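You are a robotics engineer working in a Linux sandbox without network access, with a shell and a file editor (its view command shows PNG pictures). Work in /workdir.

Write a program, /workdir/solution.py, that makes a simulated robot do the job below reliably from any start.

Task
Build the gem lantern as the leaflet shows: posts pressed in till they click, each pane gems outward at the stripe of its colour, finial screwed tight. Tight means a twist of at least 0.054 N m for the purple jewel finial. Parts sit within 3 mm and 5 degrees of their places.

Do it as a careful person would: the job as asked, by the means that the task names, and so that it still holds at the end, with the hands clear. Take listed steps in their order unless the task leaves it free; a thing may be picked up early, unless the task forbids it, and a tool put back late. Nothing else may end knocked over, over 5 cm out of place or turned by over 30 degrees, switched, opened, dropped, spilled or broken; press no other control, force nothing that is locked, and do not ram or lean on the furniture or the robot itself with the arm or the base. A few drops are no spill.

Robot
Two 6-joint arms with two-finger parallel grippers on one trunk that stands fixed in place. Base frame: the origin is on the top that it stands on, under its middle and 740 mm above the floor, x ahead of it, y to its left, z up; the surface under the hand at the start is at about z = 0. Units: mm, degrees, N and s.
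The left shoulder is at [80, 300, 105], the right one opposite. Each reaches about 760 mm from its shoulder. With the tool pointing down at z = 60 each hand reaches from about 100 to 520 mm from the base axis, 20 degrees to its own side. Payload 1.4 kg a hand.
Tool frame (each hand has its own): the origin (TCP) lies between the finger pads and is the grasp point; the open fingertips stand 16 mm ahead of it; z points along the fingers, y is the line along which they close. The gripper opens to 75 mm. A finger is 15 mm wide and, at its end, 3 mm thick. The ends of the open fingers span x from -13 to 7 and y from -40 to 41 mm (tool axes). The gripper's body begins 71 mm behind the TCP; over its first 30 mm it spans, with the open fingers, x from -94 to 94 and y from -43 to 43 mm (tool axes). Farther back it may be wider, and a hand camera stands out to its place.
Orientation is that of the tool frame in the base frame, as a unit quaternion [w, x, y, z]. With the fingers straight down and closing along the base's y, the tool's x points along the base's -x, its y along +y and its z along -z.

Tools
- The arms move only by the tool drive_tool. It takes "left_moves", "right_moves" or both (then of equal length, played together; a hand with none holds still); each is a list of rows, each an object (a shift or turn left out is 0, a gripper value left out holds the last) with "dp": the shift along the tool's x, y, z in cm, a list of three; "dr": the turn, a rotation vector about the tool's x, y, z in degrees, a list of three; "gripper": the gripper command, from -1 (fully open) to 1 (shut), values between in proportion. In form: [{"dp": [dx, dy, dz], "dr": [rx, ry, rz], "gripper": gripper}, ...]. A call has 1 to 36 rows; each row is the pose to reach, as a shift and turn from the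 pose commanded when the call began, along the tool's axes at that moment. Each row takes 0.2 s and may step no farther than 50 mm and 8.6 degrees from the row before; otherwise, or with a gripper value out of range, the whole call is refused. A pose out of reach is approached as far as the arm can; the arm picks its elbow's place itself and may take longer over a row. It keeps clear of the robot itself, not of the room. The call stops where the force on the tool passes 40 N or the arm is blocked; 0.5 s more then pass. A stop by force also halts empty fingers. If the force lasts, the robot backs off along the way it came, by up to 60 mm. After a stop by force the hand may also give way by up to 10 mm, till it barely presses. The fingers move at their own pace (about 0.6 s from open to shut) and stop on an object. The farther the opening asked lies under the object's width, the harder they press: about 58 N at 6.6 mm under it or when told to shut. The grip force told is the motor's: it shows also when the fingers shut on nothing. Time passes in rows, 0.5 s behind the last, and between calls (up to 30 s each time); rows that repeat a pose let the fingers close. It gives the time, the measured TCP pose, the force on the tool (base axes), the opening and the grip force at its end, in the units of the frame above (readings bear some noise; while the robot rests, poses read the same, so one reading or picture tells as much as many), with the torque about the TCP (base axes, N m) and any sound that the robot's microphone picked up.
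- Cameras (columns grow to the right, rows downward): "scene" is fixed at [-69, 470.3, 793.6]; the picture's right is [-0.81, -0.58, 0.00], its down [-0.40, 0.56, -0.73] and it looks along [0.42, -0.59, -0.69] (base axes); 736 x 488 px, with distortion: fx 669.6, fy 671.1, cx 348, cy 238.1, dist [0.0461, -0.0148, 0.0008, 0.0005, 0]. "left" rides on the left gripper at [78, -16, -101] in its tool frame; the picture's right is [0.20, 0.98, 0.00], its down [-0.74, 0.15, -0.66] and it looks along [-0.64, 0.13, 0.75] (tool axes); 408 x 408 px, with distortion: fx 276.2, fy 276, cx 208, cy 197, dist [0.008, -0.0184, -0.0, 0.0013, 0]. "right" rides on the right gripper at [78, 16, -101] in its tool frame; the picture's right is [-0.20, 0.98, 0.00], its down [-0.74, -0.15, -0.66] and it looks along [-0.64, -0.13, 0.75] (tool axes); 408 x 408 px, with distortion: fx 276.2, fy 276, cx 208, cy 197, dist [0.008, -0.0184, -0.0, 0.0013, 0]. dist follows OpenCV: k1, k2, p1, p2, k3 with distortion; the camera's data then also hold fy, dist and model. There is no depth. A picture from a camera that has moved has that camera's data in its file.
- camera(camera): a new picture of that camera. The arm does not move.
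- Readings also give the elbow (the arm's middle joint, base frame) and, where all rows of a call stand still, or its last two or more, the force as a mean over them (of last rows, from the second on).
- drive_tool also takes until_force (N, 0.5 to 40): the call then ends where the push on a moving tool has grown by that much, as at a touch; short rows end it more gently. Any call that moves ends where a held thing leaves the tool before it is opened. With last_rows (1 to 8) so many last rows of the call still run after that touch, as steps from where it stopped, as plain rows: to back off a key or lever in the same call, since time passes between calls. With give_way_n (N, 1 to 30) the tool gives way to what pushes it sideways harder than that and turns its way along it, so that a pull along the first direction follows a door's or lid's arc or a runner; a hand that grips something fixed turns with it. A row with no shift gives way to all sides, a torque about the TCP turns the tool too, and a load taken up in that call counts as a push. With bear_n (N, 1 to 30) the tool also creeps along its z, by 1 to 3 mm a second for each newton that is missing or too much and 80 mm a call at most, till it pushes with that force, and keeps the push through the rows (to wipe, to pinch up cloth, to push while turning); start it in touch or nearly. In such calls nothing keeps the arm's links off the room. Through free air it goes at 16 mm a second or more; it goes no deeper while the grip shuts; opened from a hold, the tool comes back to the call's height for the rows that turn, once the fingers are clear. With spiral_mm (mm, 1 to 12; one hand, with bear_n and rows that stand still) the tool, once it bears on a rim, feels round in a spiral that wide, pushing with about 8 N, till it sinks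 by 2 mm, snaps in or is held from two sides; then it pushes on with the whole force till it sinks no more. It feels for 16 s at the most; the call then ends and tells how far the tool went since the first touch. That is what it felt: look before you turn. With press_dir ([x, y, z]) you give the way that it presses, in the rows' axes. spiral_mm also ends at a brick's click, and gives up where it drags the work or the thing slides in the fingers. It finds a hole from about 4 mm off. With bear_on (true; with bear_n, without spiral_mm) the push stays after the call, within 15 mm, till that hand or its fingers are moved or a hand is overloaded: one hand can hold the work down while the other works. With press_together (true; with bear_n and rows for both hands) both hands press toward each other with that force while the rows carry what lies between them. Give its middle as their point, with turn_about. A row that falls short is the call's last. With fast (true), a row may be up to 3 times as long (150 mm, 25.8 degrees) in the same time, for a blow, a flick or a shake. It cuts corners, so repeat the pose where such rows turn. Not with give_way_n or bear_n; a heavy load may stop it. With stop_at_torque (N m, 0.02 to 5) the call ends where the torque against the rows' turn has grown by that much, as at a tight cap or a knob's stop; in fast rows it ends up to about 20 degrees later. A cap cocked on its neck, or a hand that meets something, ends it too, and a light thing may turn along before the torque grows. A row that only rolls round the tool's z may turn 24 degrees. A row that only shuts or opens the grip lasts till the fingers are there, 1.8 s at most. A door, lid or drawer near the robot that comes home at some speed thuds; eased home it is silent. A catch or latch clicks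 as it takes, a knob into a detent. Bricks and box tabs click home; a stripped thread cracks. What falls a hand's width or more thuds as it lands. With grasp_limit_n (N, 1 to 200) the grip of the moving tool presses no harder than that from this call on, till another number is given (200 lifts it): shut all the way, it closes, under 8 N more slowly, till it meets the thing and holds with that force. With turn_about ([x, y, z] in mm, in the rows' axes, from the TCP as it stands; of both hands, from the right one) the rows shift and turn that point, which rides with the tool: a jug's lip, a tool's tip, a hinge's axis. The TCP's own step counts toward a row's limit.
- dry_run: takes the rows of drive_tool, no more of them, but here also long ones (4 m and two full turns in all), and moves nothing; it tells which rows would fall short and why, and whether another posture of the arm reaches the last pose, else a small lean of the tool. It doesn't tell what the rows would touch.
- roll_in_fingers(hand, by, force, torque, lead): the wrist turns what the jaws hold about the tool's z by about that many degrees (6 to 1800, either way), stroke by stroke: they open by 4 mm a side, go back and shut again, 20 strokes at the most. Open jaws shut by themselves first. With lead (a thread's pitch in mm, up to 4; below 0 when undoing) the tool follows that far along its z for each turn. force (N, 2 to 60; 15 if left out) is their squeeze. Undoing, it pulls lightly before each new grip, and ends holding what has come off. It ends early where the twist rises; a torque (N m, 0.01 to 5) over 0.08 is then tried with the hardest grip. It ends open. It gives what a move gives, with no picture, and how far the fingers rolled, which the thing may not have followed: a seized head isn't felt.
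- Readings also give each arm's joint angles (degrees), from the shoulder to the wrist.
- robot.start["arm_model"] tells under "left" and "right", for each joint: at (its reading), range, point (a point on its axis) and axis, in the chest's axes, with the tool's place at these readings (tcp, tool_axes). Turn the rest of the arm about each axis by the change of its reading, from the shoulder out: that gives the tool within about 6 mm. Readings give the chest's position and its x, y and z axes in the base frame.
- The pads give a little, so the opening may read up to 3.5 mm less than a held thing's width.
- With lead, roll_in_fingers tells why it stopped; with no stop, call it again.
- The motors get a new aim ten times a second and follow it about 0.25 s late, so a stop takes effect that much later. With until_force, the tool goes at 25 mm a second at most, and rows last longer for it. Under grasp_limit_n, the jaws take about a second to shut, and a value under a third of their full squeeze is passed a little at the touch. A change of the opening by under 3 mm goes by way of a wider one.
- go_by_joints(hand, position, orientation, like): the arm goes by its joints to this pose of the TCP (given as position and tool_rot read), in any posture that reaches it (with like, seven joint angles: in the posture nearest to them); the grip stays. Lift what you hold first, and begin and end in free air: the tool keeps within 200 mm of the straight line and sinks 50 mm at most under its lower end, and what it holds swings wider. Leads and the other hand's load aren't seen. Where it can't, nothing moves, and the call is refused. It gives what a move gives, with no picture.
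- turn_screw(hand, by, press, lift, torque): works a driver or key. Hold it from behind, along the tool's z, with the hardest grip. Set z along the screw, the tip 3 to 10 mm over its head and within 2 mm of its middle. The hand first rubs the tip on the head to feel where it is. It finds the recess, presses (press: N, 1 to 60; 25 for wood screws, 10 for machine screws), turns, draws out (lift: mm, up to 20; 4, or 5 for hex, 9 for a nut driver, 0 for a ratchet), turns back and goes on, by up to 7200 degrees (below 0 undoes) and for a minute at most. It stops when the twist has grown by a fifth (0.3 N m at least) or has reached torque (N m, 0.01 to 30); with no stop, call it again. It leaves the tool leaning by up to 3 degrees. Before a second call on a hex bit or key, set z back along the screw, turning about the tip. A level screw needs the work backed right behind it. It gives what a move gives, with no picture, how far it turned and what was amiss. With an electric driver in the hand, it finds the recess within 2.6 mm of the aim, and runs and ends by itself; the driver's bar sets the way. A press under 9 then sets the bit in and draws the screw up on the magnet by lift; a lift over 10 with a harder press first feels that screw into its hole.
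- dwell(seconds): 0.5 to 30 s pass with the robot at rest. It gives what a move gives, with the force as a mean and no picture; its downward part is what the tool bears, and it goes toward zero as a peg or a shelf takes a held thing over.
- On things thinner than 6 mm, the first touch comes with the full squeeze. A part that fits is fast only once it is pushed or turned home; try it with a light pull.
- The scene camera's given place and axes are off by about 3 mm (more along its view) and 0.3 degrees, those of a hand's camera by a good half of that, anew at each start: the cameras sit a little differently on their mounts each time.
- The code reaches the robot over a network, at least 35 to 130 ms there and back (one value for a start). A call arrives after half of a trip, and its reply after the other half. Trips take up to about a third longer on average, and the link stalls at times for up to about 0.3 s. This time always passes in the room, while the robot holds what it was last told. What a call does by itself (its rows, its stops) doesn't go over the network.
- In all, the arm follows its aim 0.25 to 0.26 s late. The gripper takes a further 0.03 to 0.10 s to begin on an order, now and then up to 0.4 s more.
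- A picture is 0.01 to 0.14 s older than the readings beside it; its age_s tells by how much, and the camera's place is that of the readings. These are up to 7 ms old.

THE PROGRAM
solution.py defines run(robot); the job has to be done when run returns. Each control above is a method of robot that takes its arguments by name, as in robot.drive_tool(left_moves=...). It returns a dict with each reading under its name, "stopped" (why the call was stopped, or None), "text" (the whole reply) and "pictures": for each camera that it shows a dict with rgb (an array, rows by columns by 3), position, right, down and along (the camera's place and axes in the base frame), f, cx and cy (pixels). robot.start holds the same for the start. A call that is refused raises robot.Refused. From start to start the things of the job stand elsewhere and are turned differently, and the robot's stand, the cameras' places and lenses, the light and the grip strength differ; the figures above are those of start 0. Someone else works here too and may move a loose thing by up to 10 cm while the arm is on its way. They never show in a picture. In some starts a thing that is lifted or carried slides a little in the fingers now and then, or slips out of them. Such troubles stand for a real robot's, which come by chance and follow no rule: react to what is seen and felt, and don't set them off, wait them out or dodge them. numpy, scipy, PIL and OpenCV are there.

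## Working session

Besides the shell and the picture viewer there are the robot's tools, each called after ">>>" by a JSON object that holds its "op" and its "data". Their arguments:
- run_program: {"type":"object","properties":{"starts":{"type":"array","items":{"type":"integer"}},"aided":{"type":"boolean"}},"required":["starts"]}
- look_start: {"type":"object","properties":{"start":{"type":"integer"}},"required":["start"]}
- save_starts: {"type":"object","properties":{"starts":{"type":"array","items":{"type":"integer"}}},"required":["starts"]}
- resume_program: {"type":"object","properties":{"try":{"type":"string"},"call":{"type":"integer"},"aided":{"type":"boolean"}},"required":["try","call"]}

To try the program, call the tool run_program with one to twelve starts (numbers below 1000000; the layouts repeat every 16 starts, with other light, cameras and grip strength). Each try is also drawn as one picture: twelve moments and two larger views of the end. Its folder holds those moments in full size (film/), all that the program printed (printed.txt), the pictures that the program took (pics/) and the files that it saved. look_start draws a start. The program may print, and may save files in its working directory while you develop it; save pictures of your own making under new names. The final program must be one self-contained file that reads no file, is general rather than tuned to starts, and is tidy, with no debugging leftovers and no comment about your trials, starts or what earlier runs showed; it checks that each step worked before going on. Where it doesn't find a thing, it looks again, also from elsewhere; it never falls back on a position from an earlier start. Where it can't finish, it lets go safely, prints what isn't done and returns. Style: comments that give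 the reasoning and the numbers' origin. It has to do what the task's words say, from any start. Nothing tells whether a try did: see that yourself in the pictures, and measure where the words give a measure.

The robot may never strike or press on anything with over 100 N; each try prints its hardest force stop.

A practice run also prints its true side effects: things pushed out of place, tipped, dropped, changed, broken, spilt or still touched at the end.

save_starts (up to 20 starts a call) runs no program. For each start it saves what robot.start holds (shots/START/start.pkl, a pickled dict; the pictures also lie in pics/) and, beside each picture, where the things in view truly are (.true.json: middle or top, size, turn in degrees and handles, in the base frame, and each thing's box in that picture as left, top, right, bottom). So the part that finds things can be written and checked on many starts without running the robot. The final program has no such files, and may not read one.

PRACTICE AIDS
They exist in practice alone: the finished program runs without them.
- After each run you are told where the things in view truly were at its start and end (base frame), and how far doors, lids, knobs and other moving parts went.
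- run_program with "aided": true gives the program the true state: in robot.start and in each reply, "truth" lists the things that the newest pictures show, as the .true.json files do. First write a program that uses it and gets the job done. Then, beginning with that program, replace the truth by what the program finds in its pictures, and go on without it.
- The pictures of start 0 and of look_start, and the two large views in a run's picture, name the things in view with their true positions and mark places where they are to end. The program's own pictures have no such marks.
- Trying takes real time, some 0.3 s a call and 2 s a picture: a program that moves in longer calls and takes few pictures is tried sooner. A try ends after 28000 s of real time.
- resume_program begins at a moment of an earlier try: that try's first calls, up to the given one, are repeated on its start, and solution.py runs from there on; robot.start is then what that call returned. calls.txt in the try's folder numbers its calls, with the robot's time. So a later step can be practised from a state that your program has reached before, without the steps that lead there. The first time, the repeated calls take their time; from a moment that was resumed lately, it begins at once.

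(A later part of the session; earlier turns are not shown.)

View /workdir/tmp/a.png

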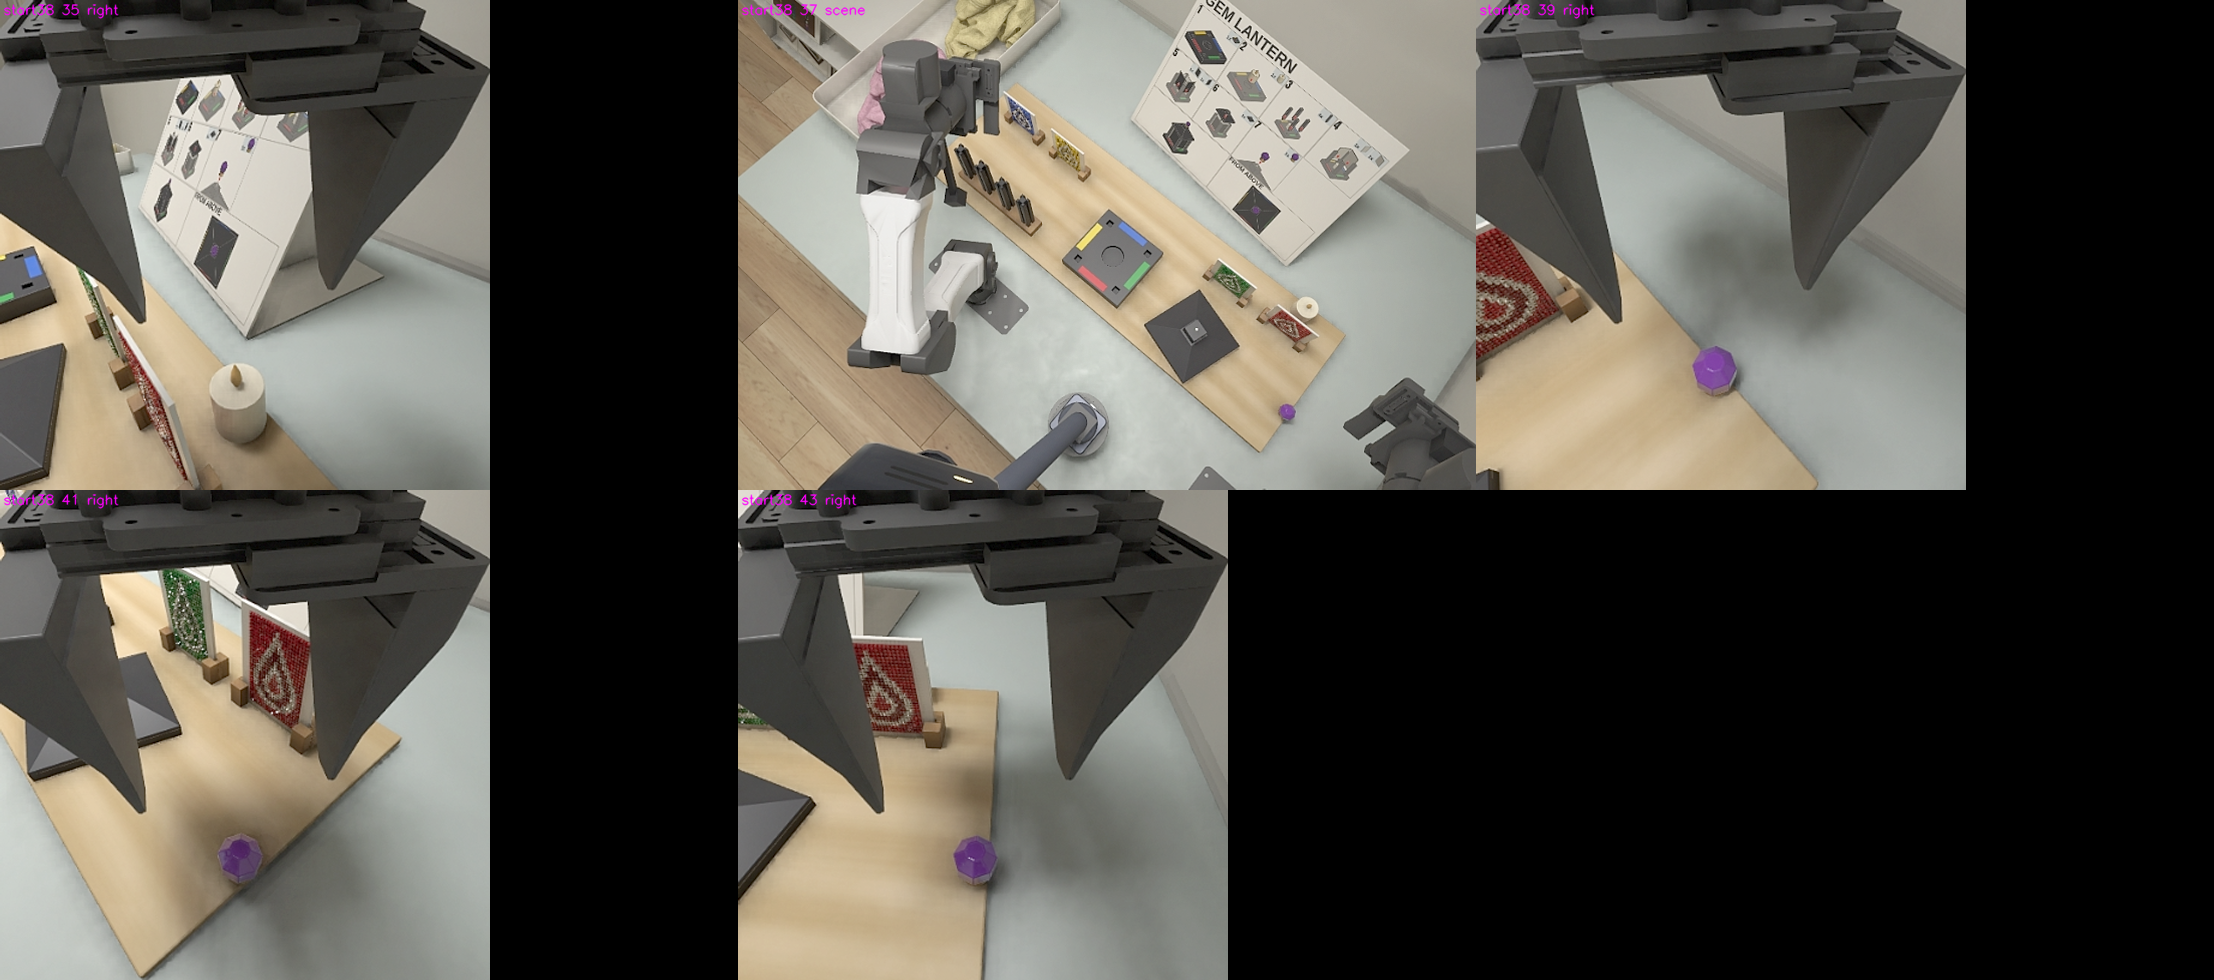

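```bash
cd /workdir && wc -l src/*.py && cat src/00_head.py src/10_geom.py src/20_shapes.py
```

```text
    13 src/00_head.py
   140 src/10_geom.py
   168 src/20_shapes.py
   181 src/30_vision.py
   273 src/40_world.py
   108 src/50_room.py
   203 src/60_arm.py
   169 src/70_find.py
   226 src/75_scout.py
   165 src/80_plan.py
   311 src/85_handle.py
   139 src/90_screw.py
   100 src/95_run.py
  2196 total
"""Builds the gem lantern."""
import collections
import functools
import heapq
import itertools

import cv2
import numpy as np
from scipy import ndimage
from scipy.spatial import ConvexHull
from scipy.spatial.transform import Rotation


# ---------------------------------------------------------------- frames and arm kinematics
# A pose is a 4x4 matrix; lengths are in mm, angles in degrees.

UP = np.array([0.0, 0.0, 1.0])
HANDS = ("right", "left")
SIDE = {"left": 1, "right": -1}
OTHER = {"left": "right", "right": "left"}


def norm(v):
    return np.linalg.norm(v, axis=-1)


def unit(v):
    v = np.asarray(v, float)
    return v / np.maximum(norm(v), 1e-9)[..., None]


def shift(*xyz):
    pose = np.eye(4)
    pose[:3, 3] = np.hstack(xyz)
    return pose


def turn(*vector):
    """The pose that turns about a rotation vector."""
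    pose = np.eye(4)
    pose[:3, :3] = cv2.Rodrigues(np.radians(np.hstack(vector).astype(float)))[0]
    return pose


def about(axis, angle):
    """Turns about the x, y or z axis (0, 1, 2); an array of angles gives a stack of poses."""
    angle = np.radians(angle)
    pose = np.zeros(np.shape(angle) + (4, 4)) + np.eye(4)
    i, j = (axis + 1) % 3, (axis + 2) % 3
    pose[..., i, i] = pose[..., j, j] = np.cos(angle)
    pose[..., j, i] = np.sin(angle)
    pose[..., i, j] = -np.sin(angle)
    return pose


def yawed(angle):
    return about(2, angle)


def nudge(six):
    """A shift and a rotation vector as a pose."""
    return shift(six[:3]) @ turn(six[3:])


def rotvec(pose):
    return Rotation.from_matrix(pose[..., :3, :3]).as_rotvec(degrees=True)


def inv(pose):
    return np.linalg.inv(pose)


def at(pose):
    return pose[..., :3, 3]


def carry(pose, points):
    """Points (rows) of a pose's frame in its parent's frame; also for a stack of poses."""
    turned = np.asarray(points, float) @ np.swapaxes(pose[..., :3, :3], -1, -2)
    return turned + (at(pose) if pose.ndim == 2 else at(pose)[..., None, :])


def tilt_of(pose):
    return np.degrees(np.arccos(np.clip(pose[..., 2, 2], -1, 1)))


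def yaw_of(pose):
    return np.degrees(np.arctan2(pose[1, 0] - pose[0, 1], pose[0, 0] + pose[1, 1]))


def wrap(angle, period=360.0):
    return (angle + period / 2) % period - period / 2


def pivot(point, rotation):
    return shift(point) @ rotation @ shift(-np.asarray(point))


# Link lengths, as they follow from the points and axes in robot.start["arm_model"].
ARM_FOOT = np.array([60.0, 300.0, 105.0])
SHOULDER_OUT, UPPER_ARM, FOREARM, FOREARM_BEND, WRIST_LINK = 20.0, 264.0, 252.24, 13.76, 74.0
WRIST_TO_TCP = np.array([44.0, 0.0, 166.5])
# The elbow stays 14 degrees short of straight, where forces reckoned from the motors grow without bound.
JOINT_RANGE = np.array([[-148, 173], [-88, 118], [28, 175], [-88, 88], [2, 178], [-118, 118]], float)


def link_frames(hand, joints):
    """Frames at the foot, shoulder, elbow, the wrist's three joints and the TCP."""
    q = np.moveaxis(np.asarray(joints, float), -1, 0)
    mirror = -SIDE[hand]
    steps = [shift(ARM_FOOT * [1, SIDE[hand], 1]) @ about(2, mirror * q[0]),
             shift(SHOULDER_OUT, 0, 0) @ about(1, q[1]),
             shift(0, 0, UPPER_ARM) @ about(1, q[2] - FOREARM_BEND),
             shift(0, 0, FOREARM) @ about(1, q[3] + FOREARM_BEND),
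             shift(0, 0, WRIST_LINK) @ about(0, mirror * (q[4] - 90)),
             about(2, mirror * q[5]),
             shift(WRIST_TO_TCP)]
    return list(itertools.accumulate(steps, np.matmul))


def forward(hand, joints):
    return link_frames(hand, joints)[-1]


def inverse(hand, tool):
    """Joint angles (elbow up) for a tool pose or a stack of them; NaN beyond the arm's length."""
    mirror = -SIDE[hand]
    wrist = at(tool) - tool[..., :3, :3] @ WRIST_TO_TCP - ARM_FOOT * [1, SIDE[hand], 1]
    heading = np.degrees(np.arctan2(wrist[..., 1], wrist[..., 0]))
    local = yawed(-heading) @ tool
    swing = np.degrees(np.arcsin(np.clip(-local[..., 1, 2], -1, 1)))
    roll = np.degrees(np.arctan2(local[..., 1, 0], local[..., 1, 1]))
    pitch = np.arctan2(local[..., 0, 2], local[..., 2, 2]) % (2 * np.pi)
    out = norm(wrist[..., :2]) - SHOULDER_OUT - WRIST_LINK * np.sin(pitch)
    rise = wrist[..., 2] - WRIST_LINK * np.cos(pitch)
    with np.errstate(invalid="ignore"):
        bend = np.arccos((out**2 + rise**2 - UPPER_ARM**2 - FOREARM**2) / (2 * UPPER_ARM * FOREARM))
    shoulder = np.degrees(np.arctan2(out, rise)
                          - np.arctan2(FOREARM * np.sin(bend), UPPER_ARM + FOREARM * np.cos(bend)))
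    elbow = np.degrees(bend) + FOREARM_BEND
    return np.stack([mirror * heading, shoulder, elbow, np.degrees(pitch) - shoulder - elbow,
                     90 + mirror * swing, mirror * roll], -1)


def joint_room(joints):
    """Degrees left to the nearest joint end; negative where the pose can't be reached.

    Those of a stretching elbow count a quarter, as they add little to the reach.
    """
    room = np.minimum((joints - JOINT_RANGE[:, 0]) * [1, 1, 0.25, 1, 1, 1], JOINT_RANGE[:, 1] - joints)
    return np.nan_to_num(room.min(-1), nan=-99.0)


# ---------------------------------------------------------------- shapes of the kit and the robot
# Sizes were measured in close pictures, with the plinth's 132 mm top as the ruler.

# Rough colours in full light. Only the direction of a change between two of them is used.
COLOUR = {"black": (52, 50, 48), "hole": (20, 19, 18), "wood": (215, 180, 128),
          "brown": (135, 95, 55), "white": (200, 188, 162), "steel": (120, 116, 106),
          "red": (194, 72, 76), "green": (60, 131, 65), "blue": (50, 82, 160),
          "yellow": (225, 186, 58), "purple": (96, 45, 123), "brass": (140, 98, 42),
          "room": (170, 168, 152), "robot": (40, 40, 40),
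          "red gems": (110, 28, 24), "green gems": (50, 88, 36), "blue gems": (48, 60, 105),
          "yellow gems": (140, 104, 22)}
PAINTS = list(COLOUR)


def log_colour(rgb):
    """Log brightness and two log colour ratios: shade changes only the first of them."""
    mix = np.array([[0.33, 0.34, 0.33], [1.0, -1.0, 0.0], [0.5, 0.5, -1.0]], np.float32)
    return np.log(np.asarray(rgb, np.float32) + 14) @ mix.T


PAINT_TONE = log_colour([COLOUR[paint] for paint in PAINTS])


class Solid:
    """A convex piece of one colour: its face planes and its edges."""

    def __init__(self, corners, paint):
        self.corners = np.asarray(corners, float)
        self.paint = PAINTS.index(paint)
        self.middle = (self.corners.min(0) + self.corners.max(0)) / 2
        self.radius = norm(self.corners - self.middle).max()
        hull = ConvexHull(self.corners)
        self.planes = np.unique(hull.equations.round(5) + 0.0, axis=0)
        self.edges = []
        for face, neighbours in enumerate(hull.neighbors):
            for corner, other in enumerate(neighbours):
                normals = hull.equations[[face, other], :3]
                if face < other and normals[0] @ normals[1] < 0.9999:
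                    ends = self.corners[np.delete(hull.simplices[face], corner)]
                    self.edges.append((*ends, *normals))


def block(x, y, z, paint, pose=np.eye(4)):
    return Solid(carry(pose, list(itertools.product(x, y, z))), paint)


def lathe(sides, profile, paint):
    """A regular polygon swept along z through (half width across the flats, height) pairs."""
    angles = (np.arange(sides) + 0.5) * 2 * np.pi / sides
    ring = np.c_[np.cos(angles), np.sin(angles)] / np.cos(np.pi / sides)
    return Solid([(*(r * corner), z) for r, z in profile for corner in ring], paint)


class Shape:
    """Solids in one frame, with points along their edges to match against pictures."""

    def __init__(self, solids):
        self.solids = solids
        self.corners = np.vstack([solid.corners for solid in solids])
        self.middle = (self.corners.min(0) + self.corners.max(0)) / 2
        self.bulk = solids[0].middle * UP  # the middle of the main piece, for shapes round z
        rows = []
        for number, solid in enumerate(solids):
            for start, end, first, second in solid.edges:
                length = norm(end - start)
                count = int(np.clip(length / 2.5, 1, 40))
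                line = len(rows)
                rows += [(*(start + (end - start) * (i + 0.5) / count), *unit(end - start), *first,
                          *second, length / count, number, line) for i in range(count)]
        rows = np.array(rows)
        self.point, self.along, self.first, self.second = np.split(rows[:, :12], 4, axis=1)
        self.spacing = rows[:, 12]
        self.solid, self.line = rows[:, 13:].T.astype(int)


QUARTERS = [yawed(90 * k) for k in range(4)]
BOARD_TOP, PLINTH_TOP, RACK_TOP, HOLDER_TOP = 9.0, 33.0, 26.0, 31.0
BOARD_X, BOARD_Y = (-95.0, 165.0), (-400.0, 400.0)
WALL_X, WALL_Y = 465.0, -570.0  # the table stands in a corner; 5 mm short of its edges there
SOCKET, POST_HEIGHT, TENON, RECESS_DEPTH = 45.0, 100.0, 12.0, 8.0
PANE_EDGE, PANE_HEIGHT = 39.4, 98.0
# The board's frame has its origin on the table under the plinth's middle; x points to the blue
# stripe and y to the yellow one.
STRIPE_YAW = {"blue": 0, "yellow": 90, "red": 180, "green": -90}
RACK_X, RACK_Y = -50.0, (165.0, 215.0, 265.0, 315.0)
HOLDER_X, HOLDER_Y = 95.3, (310.0, 190.0, -190.0, -310.0)
HOLDERS = [shift(HOLDER_X, y, BOARD_TOP) @ yawed(180) @ about(1, 1.5) for y in HOLDER_Y]


def board_shape():
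    """The board with the posts' rack and the two slotted blocks of each pane's holder."""
    solids = [block(BOARD_X, BOARD_Y, (0, BOARD_TOP), "wood"),
              block((RACK_X - 16, RACK_X + 16), (145.5, 334.5), (BOARD_TOP, RACK_TOP), "brown")]
    for y, side in itertools.product(HOLDER_Y, (-1, 1)):
        solids.append(block((HOLDER_X - 11.7, HOLDER_X + 11.7), (y + 30.5 * side, y + 44.5 * side),
                            (BOARD_TOP, HOLDER_TOP), "brown"))
    return Shape(solids)


def plinth_shape():
    """Origin at the middle of the top. Stripes and sockets are drawn as thin layers."""
    solids = [block((-66, 66), (-66, 66), (BOARD_TOP - PLINTH_TOP, 0), "black")]
    for colour, yaw in STRIPE_YAW.items():
        solids.append(block((50.2, 63.7), (-30.1, 30.1), (-1, 0.1), colour, yawed(yaw)))
        solids.append(block((39.5, 50.5), (39.5, 50.5), (-1, 0.1), "hole", yawed(yaw)))
    return Shape(solids)


def post_shape():
    """Origin at the shoulder. Four ribs form the grooves, which open into funnels at the top."""
    rib = [(x, y, z) for *span, z in ((2.2, 9, 0), (2.2, 9, 95.2), (4.1, 7.85, POST_HEIGHT))
           for x in span for y in span]
    return Shape([Solid(carry(quarter, rib), "black") for quarter in QUARTERS]
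                 + [lathe(4, [(4.6, 0), (4.6, POST_HEIGHT)], "black"),
                    lathe(4, [(4.9, -TENON), (4.9, 0)], "black")])


def pane_shape(colour):
    """Origin at the middle of the lower edge; the gems face +x."""
    return Shape([block((-1.5, 1.5), (-PANE_EDGE, PANE_EDGE), (0, PANE_HEIGHT), "white"),
                  block((1.4, 1.7), (-30, 30), (2.3, 95), colour + " gems")])


BOARD = board_shape()
PLINTH = plinth_shape()
POST = post_shape()
CANDLE = Shape([lathe(24, [(19, 0), (19, 36)], "white"),
                lathe(12, [(2, 37), (4, 42), (4, 46), (0.8, 57)], "brass")])
# The roof's underside is a tray whose chamfered rim leads it onto the posts from 3 mm off.
TRAY_DEPTH, KNOB_TOP, STUD, THREAD, THREAD_PITCH = 8.0, 54.0, 8.0, 6.0, 1.0
ROOF = Shape([lathe(4, [(60, 0), (60, 11.1), (16, 34)], "black"),
              lathe(4, [(14, 34), (14, KNOB_TOP)], "black"),
              lathe(8, [(3, KNOB_TOP), (3, KNOB_TOP + STUD - 1), (2, KNOB_TOP + STUD)], "steel")])
FINIAL = Shape([lathe(8, [(8.5, 9), (12, 14), (12, 24.3), (5.3, 32)], "purple"),
                lathe(16, [(8.5, 0), (8.5, 9)], "brass")])
# An A3 card that leans back by 27 degrees; origin at the middle of its lower edge.
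LEAFLET = Shape([block((0, 3), (-211, 211), (-2, 297), "white", about(1, 27.0))])


def finger_corners(side):
    """A finger with its pad at y = 0: a wedge that widens and thickens toward the hand."""
    sections = ((16, -7, 3), (-14, -32, 7), (-52, -66, 23), (-71, -94, 23))
    return np.array([(x, side * y, z) for z, back, thick in sections
                     for x in (back, 7) for y in (0, thick)], float)


def padded(corners, margin):
    return Solid([corner + margin * step for corner in np.asarray(corners, float)
                  for step in np.vstack([np.eye(3), -np.eye(3)])], "robot")


def box_corners(x, y, z):
    return np.array(list(itertools.product(x, y, z)), float)


# What the robot hides in a picture, with a margin for how well its place is known.
FINGER_MASK = {side: Shape([padded(finger_corners(side)[:12], 3)]) for side in (-1, 1)}
PALM_MASK = Shape([padded(box_corners((-94, 7), (-62, 62), (-100, -55)), 4)])
WRIST_MASK = Shape([padded(box_corners((-80, -10), (-35, 35), (-200, -100)), 10),
                    padded(box_corners((-15, 105), (-30, 30), (-130, -92)), 10)])
LINK_MASKS = [Shape([padded(box_corners((-50, 50), (-45, 45), z), 15)])
              for z in ((-105, 30), (-20, UPPER_ARM + 20), (-30, FOREARM + 20), (-30, 100))]
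# In the base frame: the pole between the arms with its foot, and the plates under the arms.
STAND = Shape([lathe(8, [(60, 0), (60, 75)], "robot"),
               block((-25, 30), (-22, 22), (0, 500), "robot", about(1, -16.0)),
               *(block((15, 105), (190 * side, 410 * side), (0, 8), "robot") for side in (-1, 1))])
```

```bash
cd /workdir && cat src/30_vision.py src/40_world.py
```

```text
# ---------------------------------------------------------------- pictures

class Picture:
    """One picture with its lens."""

    def __init__(self, camera, data):
        self.camera = camera
        self.rgb = np.asarray(data["rgb"])
        self.size = np.array(self.rgb.shape[1::-1])
        self.focal = np.array([data["f"], data.get("fy", data["f"])])
        self.centre = np.array([data["cx"], data["cy"]])
        self.lens = np.array(data.get("dist", np.zeros(5)), float)
        u, _, vt = np.linalg.svd(np.array([data["right"], data["down"], data["along"]]).T)
        self.told = shift(data["position"])
        self.told[:3, :3] = u @ vt
        self.smooth = cv2.GaussianBlur(self.rgb.astype(np.float32), (0, 0), 0.7)
        self.tone = log_colour(self.smooth)

    def pixel(self, points):
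        """Where points given in the camera's frame appear."""
        xy = points[..., :2] / np.maximum(points[..., 2:], 1.0)
        x, y = xy[..., 0], xy[..., 1]
        k1, k2, p1, p2, k3 = self.lens
        r2 = np.minimum(x * x + y * y, 2.0)
        radial = 1 + r2 * (k1 + r2 * (k2 + r2 * k3))
        xy2 = np.clip(2 * x * y, -2, 2)
        skew = np.stack([p1 * xy2 + p2 * (r2 + np.minimum(2 * x * x, 4)),
                         p2 * xy2 + p1 * (r2 + np.minimum(2 * y * y, 4))], -1)
        return self.centre + self.focal * (xy * radial[..., None] + skew)

    def rays(self, pixels):
        """Directions in the camera's frame, scaled to a depth of 1."""
        pixels = np.asarray(pixels, float).reshape(-1, 2)
        rays = np.c_[(pixels - self.centre) / self.focal, np.ones(len(pixels))]
        for _ in range(3):
            rays[:, :2] += (pixels - self.pixel(rays)) / self.focal
        return rays

    def holds(self, pixels, margin=3):
        return ((pixels >= margin) & (pixels <= self.size - 1 - margin)).all(-1)


def sample(image, pixels):
    """Image values at a 2-D array of pixel positions."""
    return cv2.remap(image, pixels.astype(np.float32), None, cv2.INTER_LINEAR,
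                     borderMode=cv2.BORDER_REPLICATE)


def cast(scene, eye, rays):
    """What each ray meets first in a list of (shape, pose): distance, body, solid, face, paint."""
    depth = np.full(len(rays), np.inf)
    met = np.full((len(rays), 4), -1)
    met[:, 3] = PAINTS.index("room")
    length2 = (rays**2).sum(1)
    for body, (shape, pose) in enumerate(scene):
        origin, local = (eye - at(pose)) @ pose[:3, :3], rays @ pose[:3, :3]
        for number, solid in enumerate(shape.solids):
            toward = solid.middle - origin
            near = np.flatnonzero(toward @ toward - (local @ toward)**2 / length2 < solid.radius**2)
            if not len(near):
                continue
            rate = local[near] @ solid.planes[:, :3].T + 1e-12
            reach = -(solid.planes[:, :3] @ origin + solid.planes[:, 3]) / rate
            entries = np.where(rate < 0, reach, -np.inf)
            entry = entries.max(1)
            hit = ((entry < np.where(rate > 0, reach, np.inf).min(1)) & (entry > 0)
                   & (entry < depth[near]))
            depth[near[hit]] = entry[hit]
            met[near[hit]] = (body, number, 0, solid.paint)
            met[near[hit], 2] = entries.argmax(1)[hit]
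    return depth, met


class Edges:
    """The edges that one body of a scene should show, and the steps in the picture near them."""

    MISS = 0.08  # weight of "this edge does not show" against a clear step's weight of 1

    def __init__(self, picture, camera, scene, body):
        shape, pose = scene[body]
        self.picture = picture
        sight = carry(inv(pose), at(camera)) - shape.point
        first, second = (sight * shape.first).sum(1) > 0, (sight * shape.second).sum(1) > 0
        sharp = (shape.first * shape.second).sum(1) < 0.85
        to_camera = inv(camera) @ pose
        local = carry(to_camera, shape.point)
        pixel = picture.pixel(local)
        along = picture.pixel(carry(to_camera, shape.point + shape.along)) - pixel
        stride = np.ceil(3.5 / np.maximum(norm(along) * shape.spacing, 0.05)).astype(int)
        keep = np.flatnonzero(((first != second) | (first & sharp)) & (local[:, 2] > 25)
                              & picture.holds(pixel) & (np.arange(len(local)) % stride == 0))
        across = unit(along[keep]) @ np.array([[0, 1], [-1, 0]])
        sides = np.vstack([pixel[keep] - 1.3 * across, pixel[keep] + 1.3 * across, pixel[keep]])
        depth, met = cast(scene, at(camera), picture.rays(sides) @ camera[:3, :3].T)
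        before, after, _ = np.split(met, 3)
        own = [(side[:, 0] == body) & (side[:, 1] == shape.solid[keep]) for side in (before, after)]
        robot = PAINTS.index("robot")
        shows = ((own[0] | own[1]) & (before != after).any(1)
                 & (np.split(depth, 3)[2] > local[keep, 2] - 0.6)
                 & (before[:, 3] != robot) & (after[:, 3] != robot))
        keep = keep[shows]
        self.count = len(keep)
        self.pixel, self.across = pixel[keep], across[shows]
        self.change = PAINT_TONE[after[shows, 3]] - PAINT_TONE[before[shows, 3]]
        self.clear = norm(self.change) > 0.5
        # Pixels across the edge for each mm of shift and each degree of turn about the middle.
        points = carry(pose, shape.point[keep])
        push = np.stack([((picture.pixel(carry(inv(camera), points + 0.1 * axis)) - self.pixel)
                          * self.across).sum(1) / 0.1 for axis in np.eye(3)], 1)
        self.centre = carry(pose, shape.middle)
        self.rate = np.c_[push, np.radians(np.cross(points - self.centre, push))]
        # Points of one edge share its error of about 0.3 px and 0.15 mm, so each counts for less.
        mates = np.bincount(shape.line[keep], minlength=1)[shape.line[keep]]
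        self.variance = 0.3**2 + (0.3**2 + (0.15 * norm(push))**2) * (1 + mates) / 2
        self.vote = np.where(self.clear, 1.0, 0.6) / np.sqrt(1 + mates / 4)
        self.offset = self.strength = None

    def search(self, span):
        """Finds the best steps in colour within span pixels to both sides of each point."""
        steps = np.arange(-span - 2, span + 2.01, 0.5)
        line = self.pixel[:, None] + steps[None, :, None] * self.across[:, None]
        aside = (self.across @ np.array([[0, 1], [-1, 0]]))[:, None]
        colours = sum(sample(self.picture.smooth, line + k * aside) for k in (-1.2, 0, 1.2)) / 3
        slope = norm(colours[:, 4:-2] - colours[:, 2:-4])
        tone = log_colour(colours)
        change = (tone[:, 6:] - tone[:, :-6])[:, 1:-1]
        agree = np.maximum((unit(change) * unit(self.change)[:, None]).sum(2), 0)
        wanted = np.minimum(0.45 * norm(self.change), 0.5)[:, None] + 1e-6
        strength = np.where(self.clear[:, None], np.minimum(norm(change) / wanted, 1) * agree**2,
                            np.clip(norm(change) / 0.15 - 0.2, 0, 0.8))
        low, peak, high = slope[:, :-2], slope[:, 1:-1], slope[:, 2:]
        strength *= (peak > low) & (peak >= high) & self.picture.holds(line[:, 4:-4], 1)
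        offset = steps[4:-4] + 0.25 * (high - low) / np.maximum(2 * peak - low - high, 1e-3)
        best = np.argsort(-strength, axis=1)[:, :3 + int(span / 6)]
        self.strength = np.take_along_axis(strength, best, 1)
        self.offset = np.clip(np.take_along_axis(offset, best, 1), -99, 99)

    def _kernel(self, moves, blur):
        miss = self.offset - (moves @ self.rate.T)[..., None]
        return self.strength * np.exp(-0.5 * np.minimum((miss / blur)**2, 40))

    def score(self, moves, blur):
        return np.log1p(self._kernel(moves, blur).max(-1) / self.MISS) @ self.vote

    def share(self, move):
        """The part of the edges that the picture shows where this move puts them."""
        found = self._kernel(move, 0.9).max(-1) > 0.2
        return float(found @ self.vote / self.vote.sum())

    def evidence(self, move, blur):
        """Normal equations for the move, each step weighted by how near this move comes to it."""
        kernel = self._kernel(move, blur)
        weight = kernel / (self.MISS + kernel.sum(1, keepdims=True)) / self.variance[:, None]
        weight /= max(1.0, blur)**2
        return (self.rate.T * weight.sum(1)) @ self.rate, self.rate.T @ (weight * self.offset).sum(1)

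    def best_move(self, mean, spread, wide):
        """The most likely move under a normal prior. A wide search starts from many draws."""
        stiffness = np.linalg.inv(spread + 1e-8 * np.eye(6))
        starts, blurs = [np.zeros(6)], [1.2, 0.8, 0.6, 0.6]
        if wide:
            doubt = np.sqrt(((self.rate @ spread) * self.rate).sum(1))
            self.search(int(np.clip(3 * np.percentile(doubt, 80), 5, 70)))
            blur = np.clip(np.median(doubt) / 3.5, 1.2, 6)
            draws = np.random.default_rng(0).multivariate_normal(mean, 1.3 * spread, 900,
                                                                 check_valid="ignore")
            scores = np.hstack([self.score(some, blur) for some in np.split(draws, 9)])
            starts += list(draws[np.argsort(-scores)[:12]])
            blurs = list(np.geomspace(blur, 0.6, 9))
        else:
            self.search(5)
        moves = []
        for move in starts:
            for blur in blurs:
                information, pull = self.evidence(move, blur)
                move = np.linalg.solve(information + stiffness, pull + stiffness @ mean)
            moves.append(move)
        return max(moves, key=lambda move: self.score(move, 0.9)
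                   - 0.5 * (move - mean) @ stiffness @ (move - mean))


# ---------------------------------------------------------------- what is where

class Part:
    """A loose piece. Its pose is kept relative to the board, a hand, or the part it stands on."""

    def __init__(self, name, kind, shape):
        self.name, self.kind, self.shape = name, kind, shape
        self.anchor = None
        self.hand = None
        self.base = None
        self.built = False
        self.fast = False  # its catch or thread has taken, so it must not be lifted again
        self.hint = None  # the spot at which to look first once it is lost
        self.failed = []  # moves that got stuck


View = collections.namedtuple("View", "picture camera scene")


class World:
    """A Kalman filter over the errors of arms and cameras and over the places of the parts.

    The readings are some degrees off, mostly by constant joint offsets. Every picture that shows
    the board refines these errors; parts are then measured in the same picture.
    """

    # Standard deviations: mm and degrees for poses, degrees for joints.
    PRIORS = {"foot": [25, 25, 8, 0.8, 0.8, 0.5], "offset": [0.5, 1, 1.5, 4, 2, 3],
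              "sag": [0, 0.3, 0.5, 0.5, 0.6, 0], "play": [0.1, 0.04, 0.04, 0.08, 0.08, 0.08],
              "mount": [1.2, 1.2, 2.5, 0.25, 0.25, 0.25]}
    SCENE_PRIOR = [6, 6, 8, 0.5, 0.5, 0.5]

    def __init__(self, robot):
        self.robot = robot
        # The robot's base frame in the board's frame. Until the plinth is seen, the robot is taken
        # to stand as near to the side wall as its foot plates allow.
        self.stand = shift(-300, WALL_Y + 420, 0)
        self.plinth = Part("plinth", "plinth", PLINTH)
        self.candle = Part("candle", "candle", CANDLE)
        self.posts = [Part(f"post {k + 1}", "post", POST) for k in range(4)]
        self.panes = {c: Part(c + " pane", "pane", pane_shape(c)) for c in STRIPE_YAW}
        self.roof = Part("roof", "roof", ROOF)
        self.finial = Part("finial", "finial", FINIAL)
        self.leaflet = Part("leaflet", "leaflet", LEAFLET)
        self.parts = [self.plinth, self.candle, *self.posts, *self.panes.values(), self.roof,
                      self.finial, self.leaflet]
        names = ["scene", *itertools.product(HANDS, self.PRIORS), *self.parts]
        self.slot = {name: np.arange(6 * k, 6 * k + 6) for k, name in enumerate(names)}
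        self.state = np.zeros(6 * len(names))
        self.spread = np.zeros((len(self.state),) * 2)
        self.told, self.joints, self.width, self.mount = {}, {}, {}, {}
        self.reply = None
        self.plinth_gone = False
        self.hear(robot.start)
        self._reset("scene", self.SCENE_PRIOR)
        for hand in HANDS:
            self.mount[hand] = inv(self.told[hand]) @ Picture(hand, robot.start["pictures"][hand]).told
            for name, sigma in self.PRIORS.items():
                self._reset((hand, name), sigma)
            # However far the hand is turned from its reading, its tip is only millimetres off.
            rates = self._rates(lambda state, hand=hand: self.tool(hand, state),
                                self._arm_slots(hand), at(self.told[hand]))[:3]
            gain = self.spread @ rates.T
            self.spread -= gain @ np.linalg.solve(rates @ gain + 9.0**2 * np.eye(3), gain.T)

    def hear(self, reply):
        """Takes in the readings of a reply."""
        self.reply = reply
        for hand in HANDS:
            w, x, y, z = reply[hand + "_tool_rot"]
            self.told[hand] = shift(reply[hand + "_position"])
            self.told[hand][:3, :3] = Rotation.from_quat([x, y, z, w]).as_matrix()
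            self.joints[hand] = np.delete(np.array(reply[hand + "_joint angles"], float), 2)
            self._refine_joints(hand, self.told[hand])
            self.width[hand] = reply[hand + "_width"]
        return reply

    def _refine_joints(self, hand, told):
        # Joint readings are rounded to 0.1 degrees (0.7 mm at the hand); poses are finer.
        joints = inverse(hand, told)
        if np.abs(joints - self.joints[hand]).max() < 2:
            self.joints[hand] = joints

    def _reset(self, name, sigma):
        slot = self.slot[name]
        self.state[slot] = self.spread[slot, :] = self.spread[:, slot] = 0
        self.loosen(name, sigma)

    def loosen(self, name, sigma):
        """Admits that something may have changed by about this much."""
        self.spread[self.slot[name], self.slot[name]] += np.square(sigma)

    def moved(self, hand, strained=False):
        """Joint play is new after each move; links also bend while the hand presses."""
        self._reset((hand, "play"), np.array(self.PRIORS["play"]) * (4 if strained else 1))
        self.loosen((hand, "offset"), [0.01] * 6)

    def _arm_slots(self, hand):
        return np.hstack([self.slot[hand, name] for name in self.PRIORS])

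    def _joint_error(self, hand, joints, state):
        offset, sag, play = (state[self.slot[hand, name]] for name in ("offset", "sag", "play"))
        lean = np.zeros(np.shape(joints))
        lean[..., 1:4] = np.cumsum(joints[..., 1:4], -1)
        lean[..., 4] = joints[..., 4] - 90
        return offset + play + sag * np.sin(np.radians(lean))

    def _foot(self, hand, state):
        return self.stand @ pivot(ARM_FOOT * [1, SIDE[hand], 0], nudge(state[self.slot[hand, "foot"]]))

    def links(self, hand, joints=None, state=None):
        """True link frames at these joint readings."""
        state = self.state if state is None else state
        joints = self.joints[hand] if joints is None else np.asarray(joints, float)
        foot = self._foot(hand, state)
        return [foot @ frame
                for frame in link_frames(hand, joints + self._joint_error(hand, joints, state))]

    def tool(self, hand, state=None):
        return self.links(hand, None, state)[-1]

    def joints_for(self, hand, tool):
        """The joint readings at which the tool truly stands at a pose (or a stack of them)."""
        true = inverse(hand, inv(self._foot(hand, self.state)) @ tool)
        first = true - self._joint_error(hand, true, self.state)
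        return true - self._joint_error(hand, first, self.state)

    def camera(self, picture, state=None):
        state = self.state if state is None else state
        if picture.camera == "scene":
            return self.stand @ picture.told @ nudge(state[self.slot["scene"]])
        hand = picture.camera
        return self.tool(hand, state) @ self.mount[hand] @ nudge(state[self.slot[hand, "mount"]])

    def pose(self, part, state=None):
        """A part's pose in the board's frame; None stands for the board."""
        if part is None:
            return np.eye(4)
        state = self.state if state is None else state
        own = nudge(state[self.slot[part]])
        if part.hand:
            return self.tool(part.hand, state) @ own @ part.anchor
        return self.pose(part.base, state) @ pivot(at(part.anchor), own) @ part.anchor

    def grasp(self, part):
        """The tool's pose in the frame of the part that it holds."""
        return inv(self.pose(part)) @ self.tool(part.hand)

    def put(self, part, pose, sigma, base=None):
        """Believes a part to rest at a pose; sigma is along and about the axes of its base."""
        part.anchor, part.hand, part.base = inv(self.pose(base)) @ pose, None, base
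        self._reset(part, sigma)

    def attach(self, part, hand, grasp, sigma):
        """Believes a part to be held; sigma is along and about the tool's axes."""
        part.anchor, part.hand, part.base = inv(grasp), hand, None
        self._reset(part, sigma)

    def forget(self, part):
        part.anchor = part.hand = part.base = None

    def known(self):
        return [part for part in self.parts if part.anchor is not None]

    def _rates(self, pose_at, slots, centre):
        """How a pose moves (mm at the centre, degrees) for each unit of the state."""
        rates = np.zeros((6, len(self.state)))
        back = inv(pose_at(self.state))
        for index in slots:
            if self.spread[index, index] > 0:
                state = self.state.copy()
                state[index] += 0.01
                change = pose_at(state) @ back
                rates[:3, index] = (carry(change, centre) - centre) / 0.01
                rates[3:, index] = np.degrees(change[[2, 0, 1], [1, 2, 0]]) / 0.01
        return rates

    def scene(self, camera):
        """Shapes and poses of the board, the known parts, and the robot as it may hide them."""
        scene = [(BOARD, np.eye(4))] + [(part.shape, self.pose(part)) for part in self.known()]
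        scene.append((STAND, self.stand))
        for hand in HANDS:
            frames = self.links(hand)
            scene += [(FINGER_MASK[side], frames[-1] @ shift(0, side * self.width[hand] / 2, 0))
                      for side in (-1, 1)] + [(PALM_MASK, frames[-1])]
            scene += list(zip(LINK_MASKS[:2] if hand == camera else LINK_MASKS, frames))
            if hand != camera:
                scene.append((WRIST_MASK, frames[-1]))
        return scene

    def measure(self, picture, part=None, least=0.55):
        """Matches a part (or the board) to a picture.

        Returns the share of its expected edges that were found, or None if too few are in view.
        The estimate changes only where that share is at least `least`.
        """
        body = 0 if part is None else 1 + self.known().index(part)
        slots = [self.slot["scene"] if picture.camera == "scene" else self._arm_slots(picture.camera)]
        link = part
        while link:
            slots += [self.slot[link]] + ([self._arm_slots(link.hand)] if link.hand else [])
            link = link.base
        prior = self.state.copy()
        for step in range(4):
            camera = self.camera(picture)
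            edges = Edges(picture, camera, self.scene(picture.camera), body)
            if edges.count < 12:
                self.state = prior
                return None

            def seen(state, camera=camera):
                return camera @ inv(self.camera(picture, state)) @ self.pose(part, state)

            rates = self._rates(seen, np.unique(np.hstack(slots)), edges.centre)
            spread = rates @ self.spread @ rates.T
            mean = rates @ (prior - self.state)
            move = edges.best_move(mean, spread, wide=step == 0)
            information, pull = edges.evidence(move, 0.6)
            gain = self.spread @ rates.T @ np.linalg.inv(np.eye(6) + information @ spread)
            self.state = prior + gain @ (pull - information @ mean)
            if np.abs(edges.rate @ move).max() < 1.0:
                break
        share = edges.share(move)
        if share >= least:
            self.spread = self.spread - gain @ information @ rates @ self.spread
            self.spread = (self.spread + self.spread.T) / 2
        else:
            self.state = prior
        return share

    def track(self, picture, part):
        """Like measure, but the part may also have been nudged, or have slid in the fingers."""
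        before = self.state.copy(), self.spread.copy()
        share = self.measure(picture, part)
        if share is None or share > 0.92:
            return share
        unmoved = self.state, self.spread
        self.state, self.spread = before
        if part is self.plinth:
            self.loosen(part, [10, 10, 0, 0, 0, 5])
        else:
            self.loosen(part, [4, 0.2, 6, 0.4, 5, 0.5] if part.hand else [6, 6, 1.5, 2, 2, 8])
        moved = self.measure(picture, part) or 0
        if moved >= max(share + 0.1, 0.65):
            return moved
        self.state, self.spread = unmoved
        return share

    def snap(self, camera):
        """A new picture."""
        picture = Picture(camera, self.robot.camera(camera=camera)["pictures"][camera])
        if camera == "scene":
            self.loosen("scene", [0.2, 0.2, 0.2, 0.01, 0.01, 0.01])
        else:
            self._refine_joints(camera, picture.told @ inv(self.mount[camera]))
        return picture

    def look(self, camera):
        """A new picture, with the camera's place corrected by the plinth and the board in it."""
        picture = self.snap(camera)
        share = self.track(picture, self.plinth)
        if share is not None:
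            self.plinth_gone = share < 0.45
        self.measure(picture)
        if self.roof.built:
            self.measure(picture, self.roof)
        return picture

    def view(self, picture):
        """A picture with its camera's pose and what it should show, to be used later on."""
        return View(picture, self.camera(picture), self.scene(picture.camera))
```

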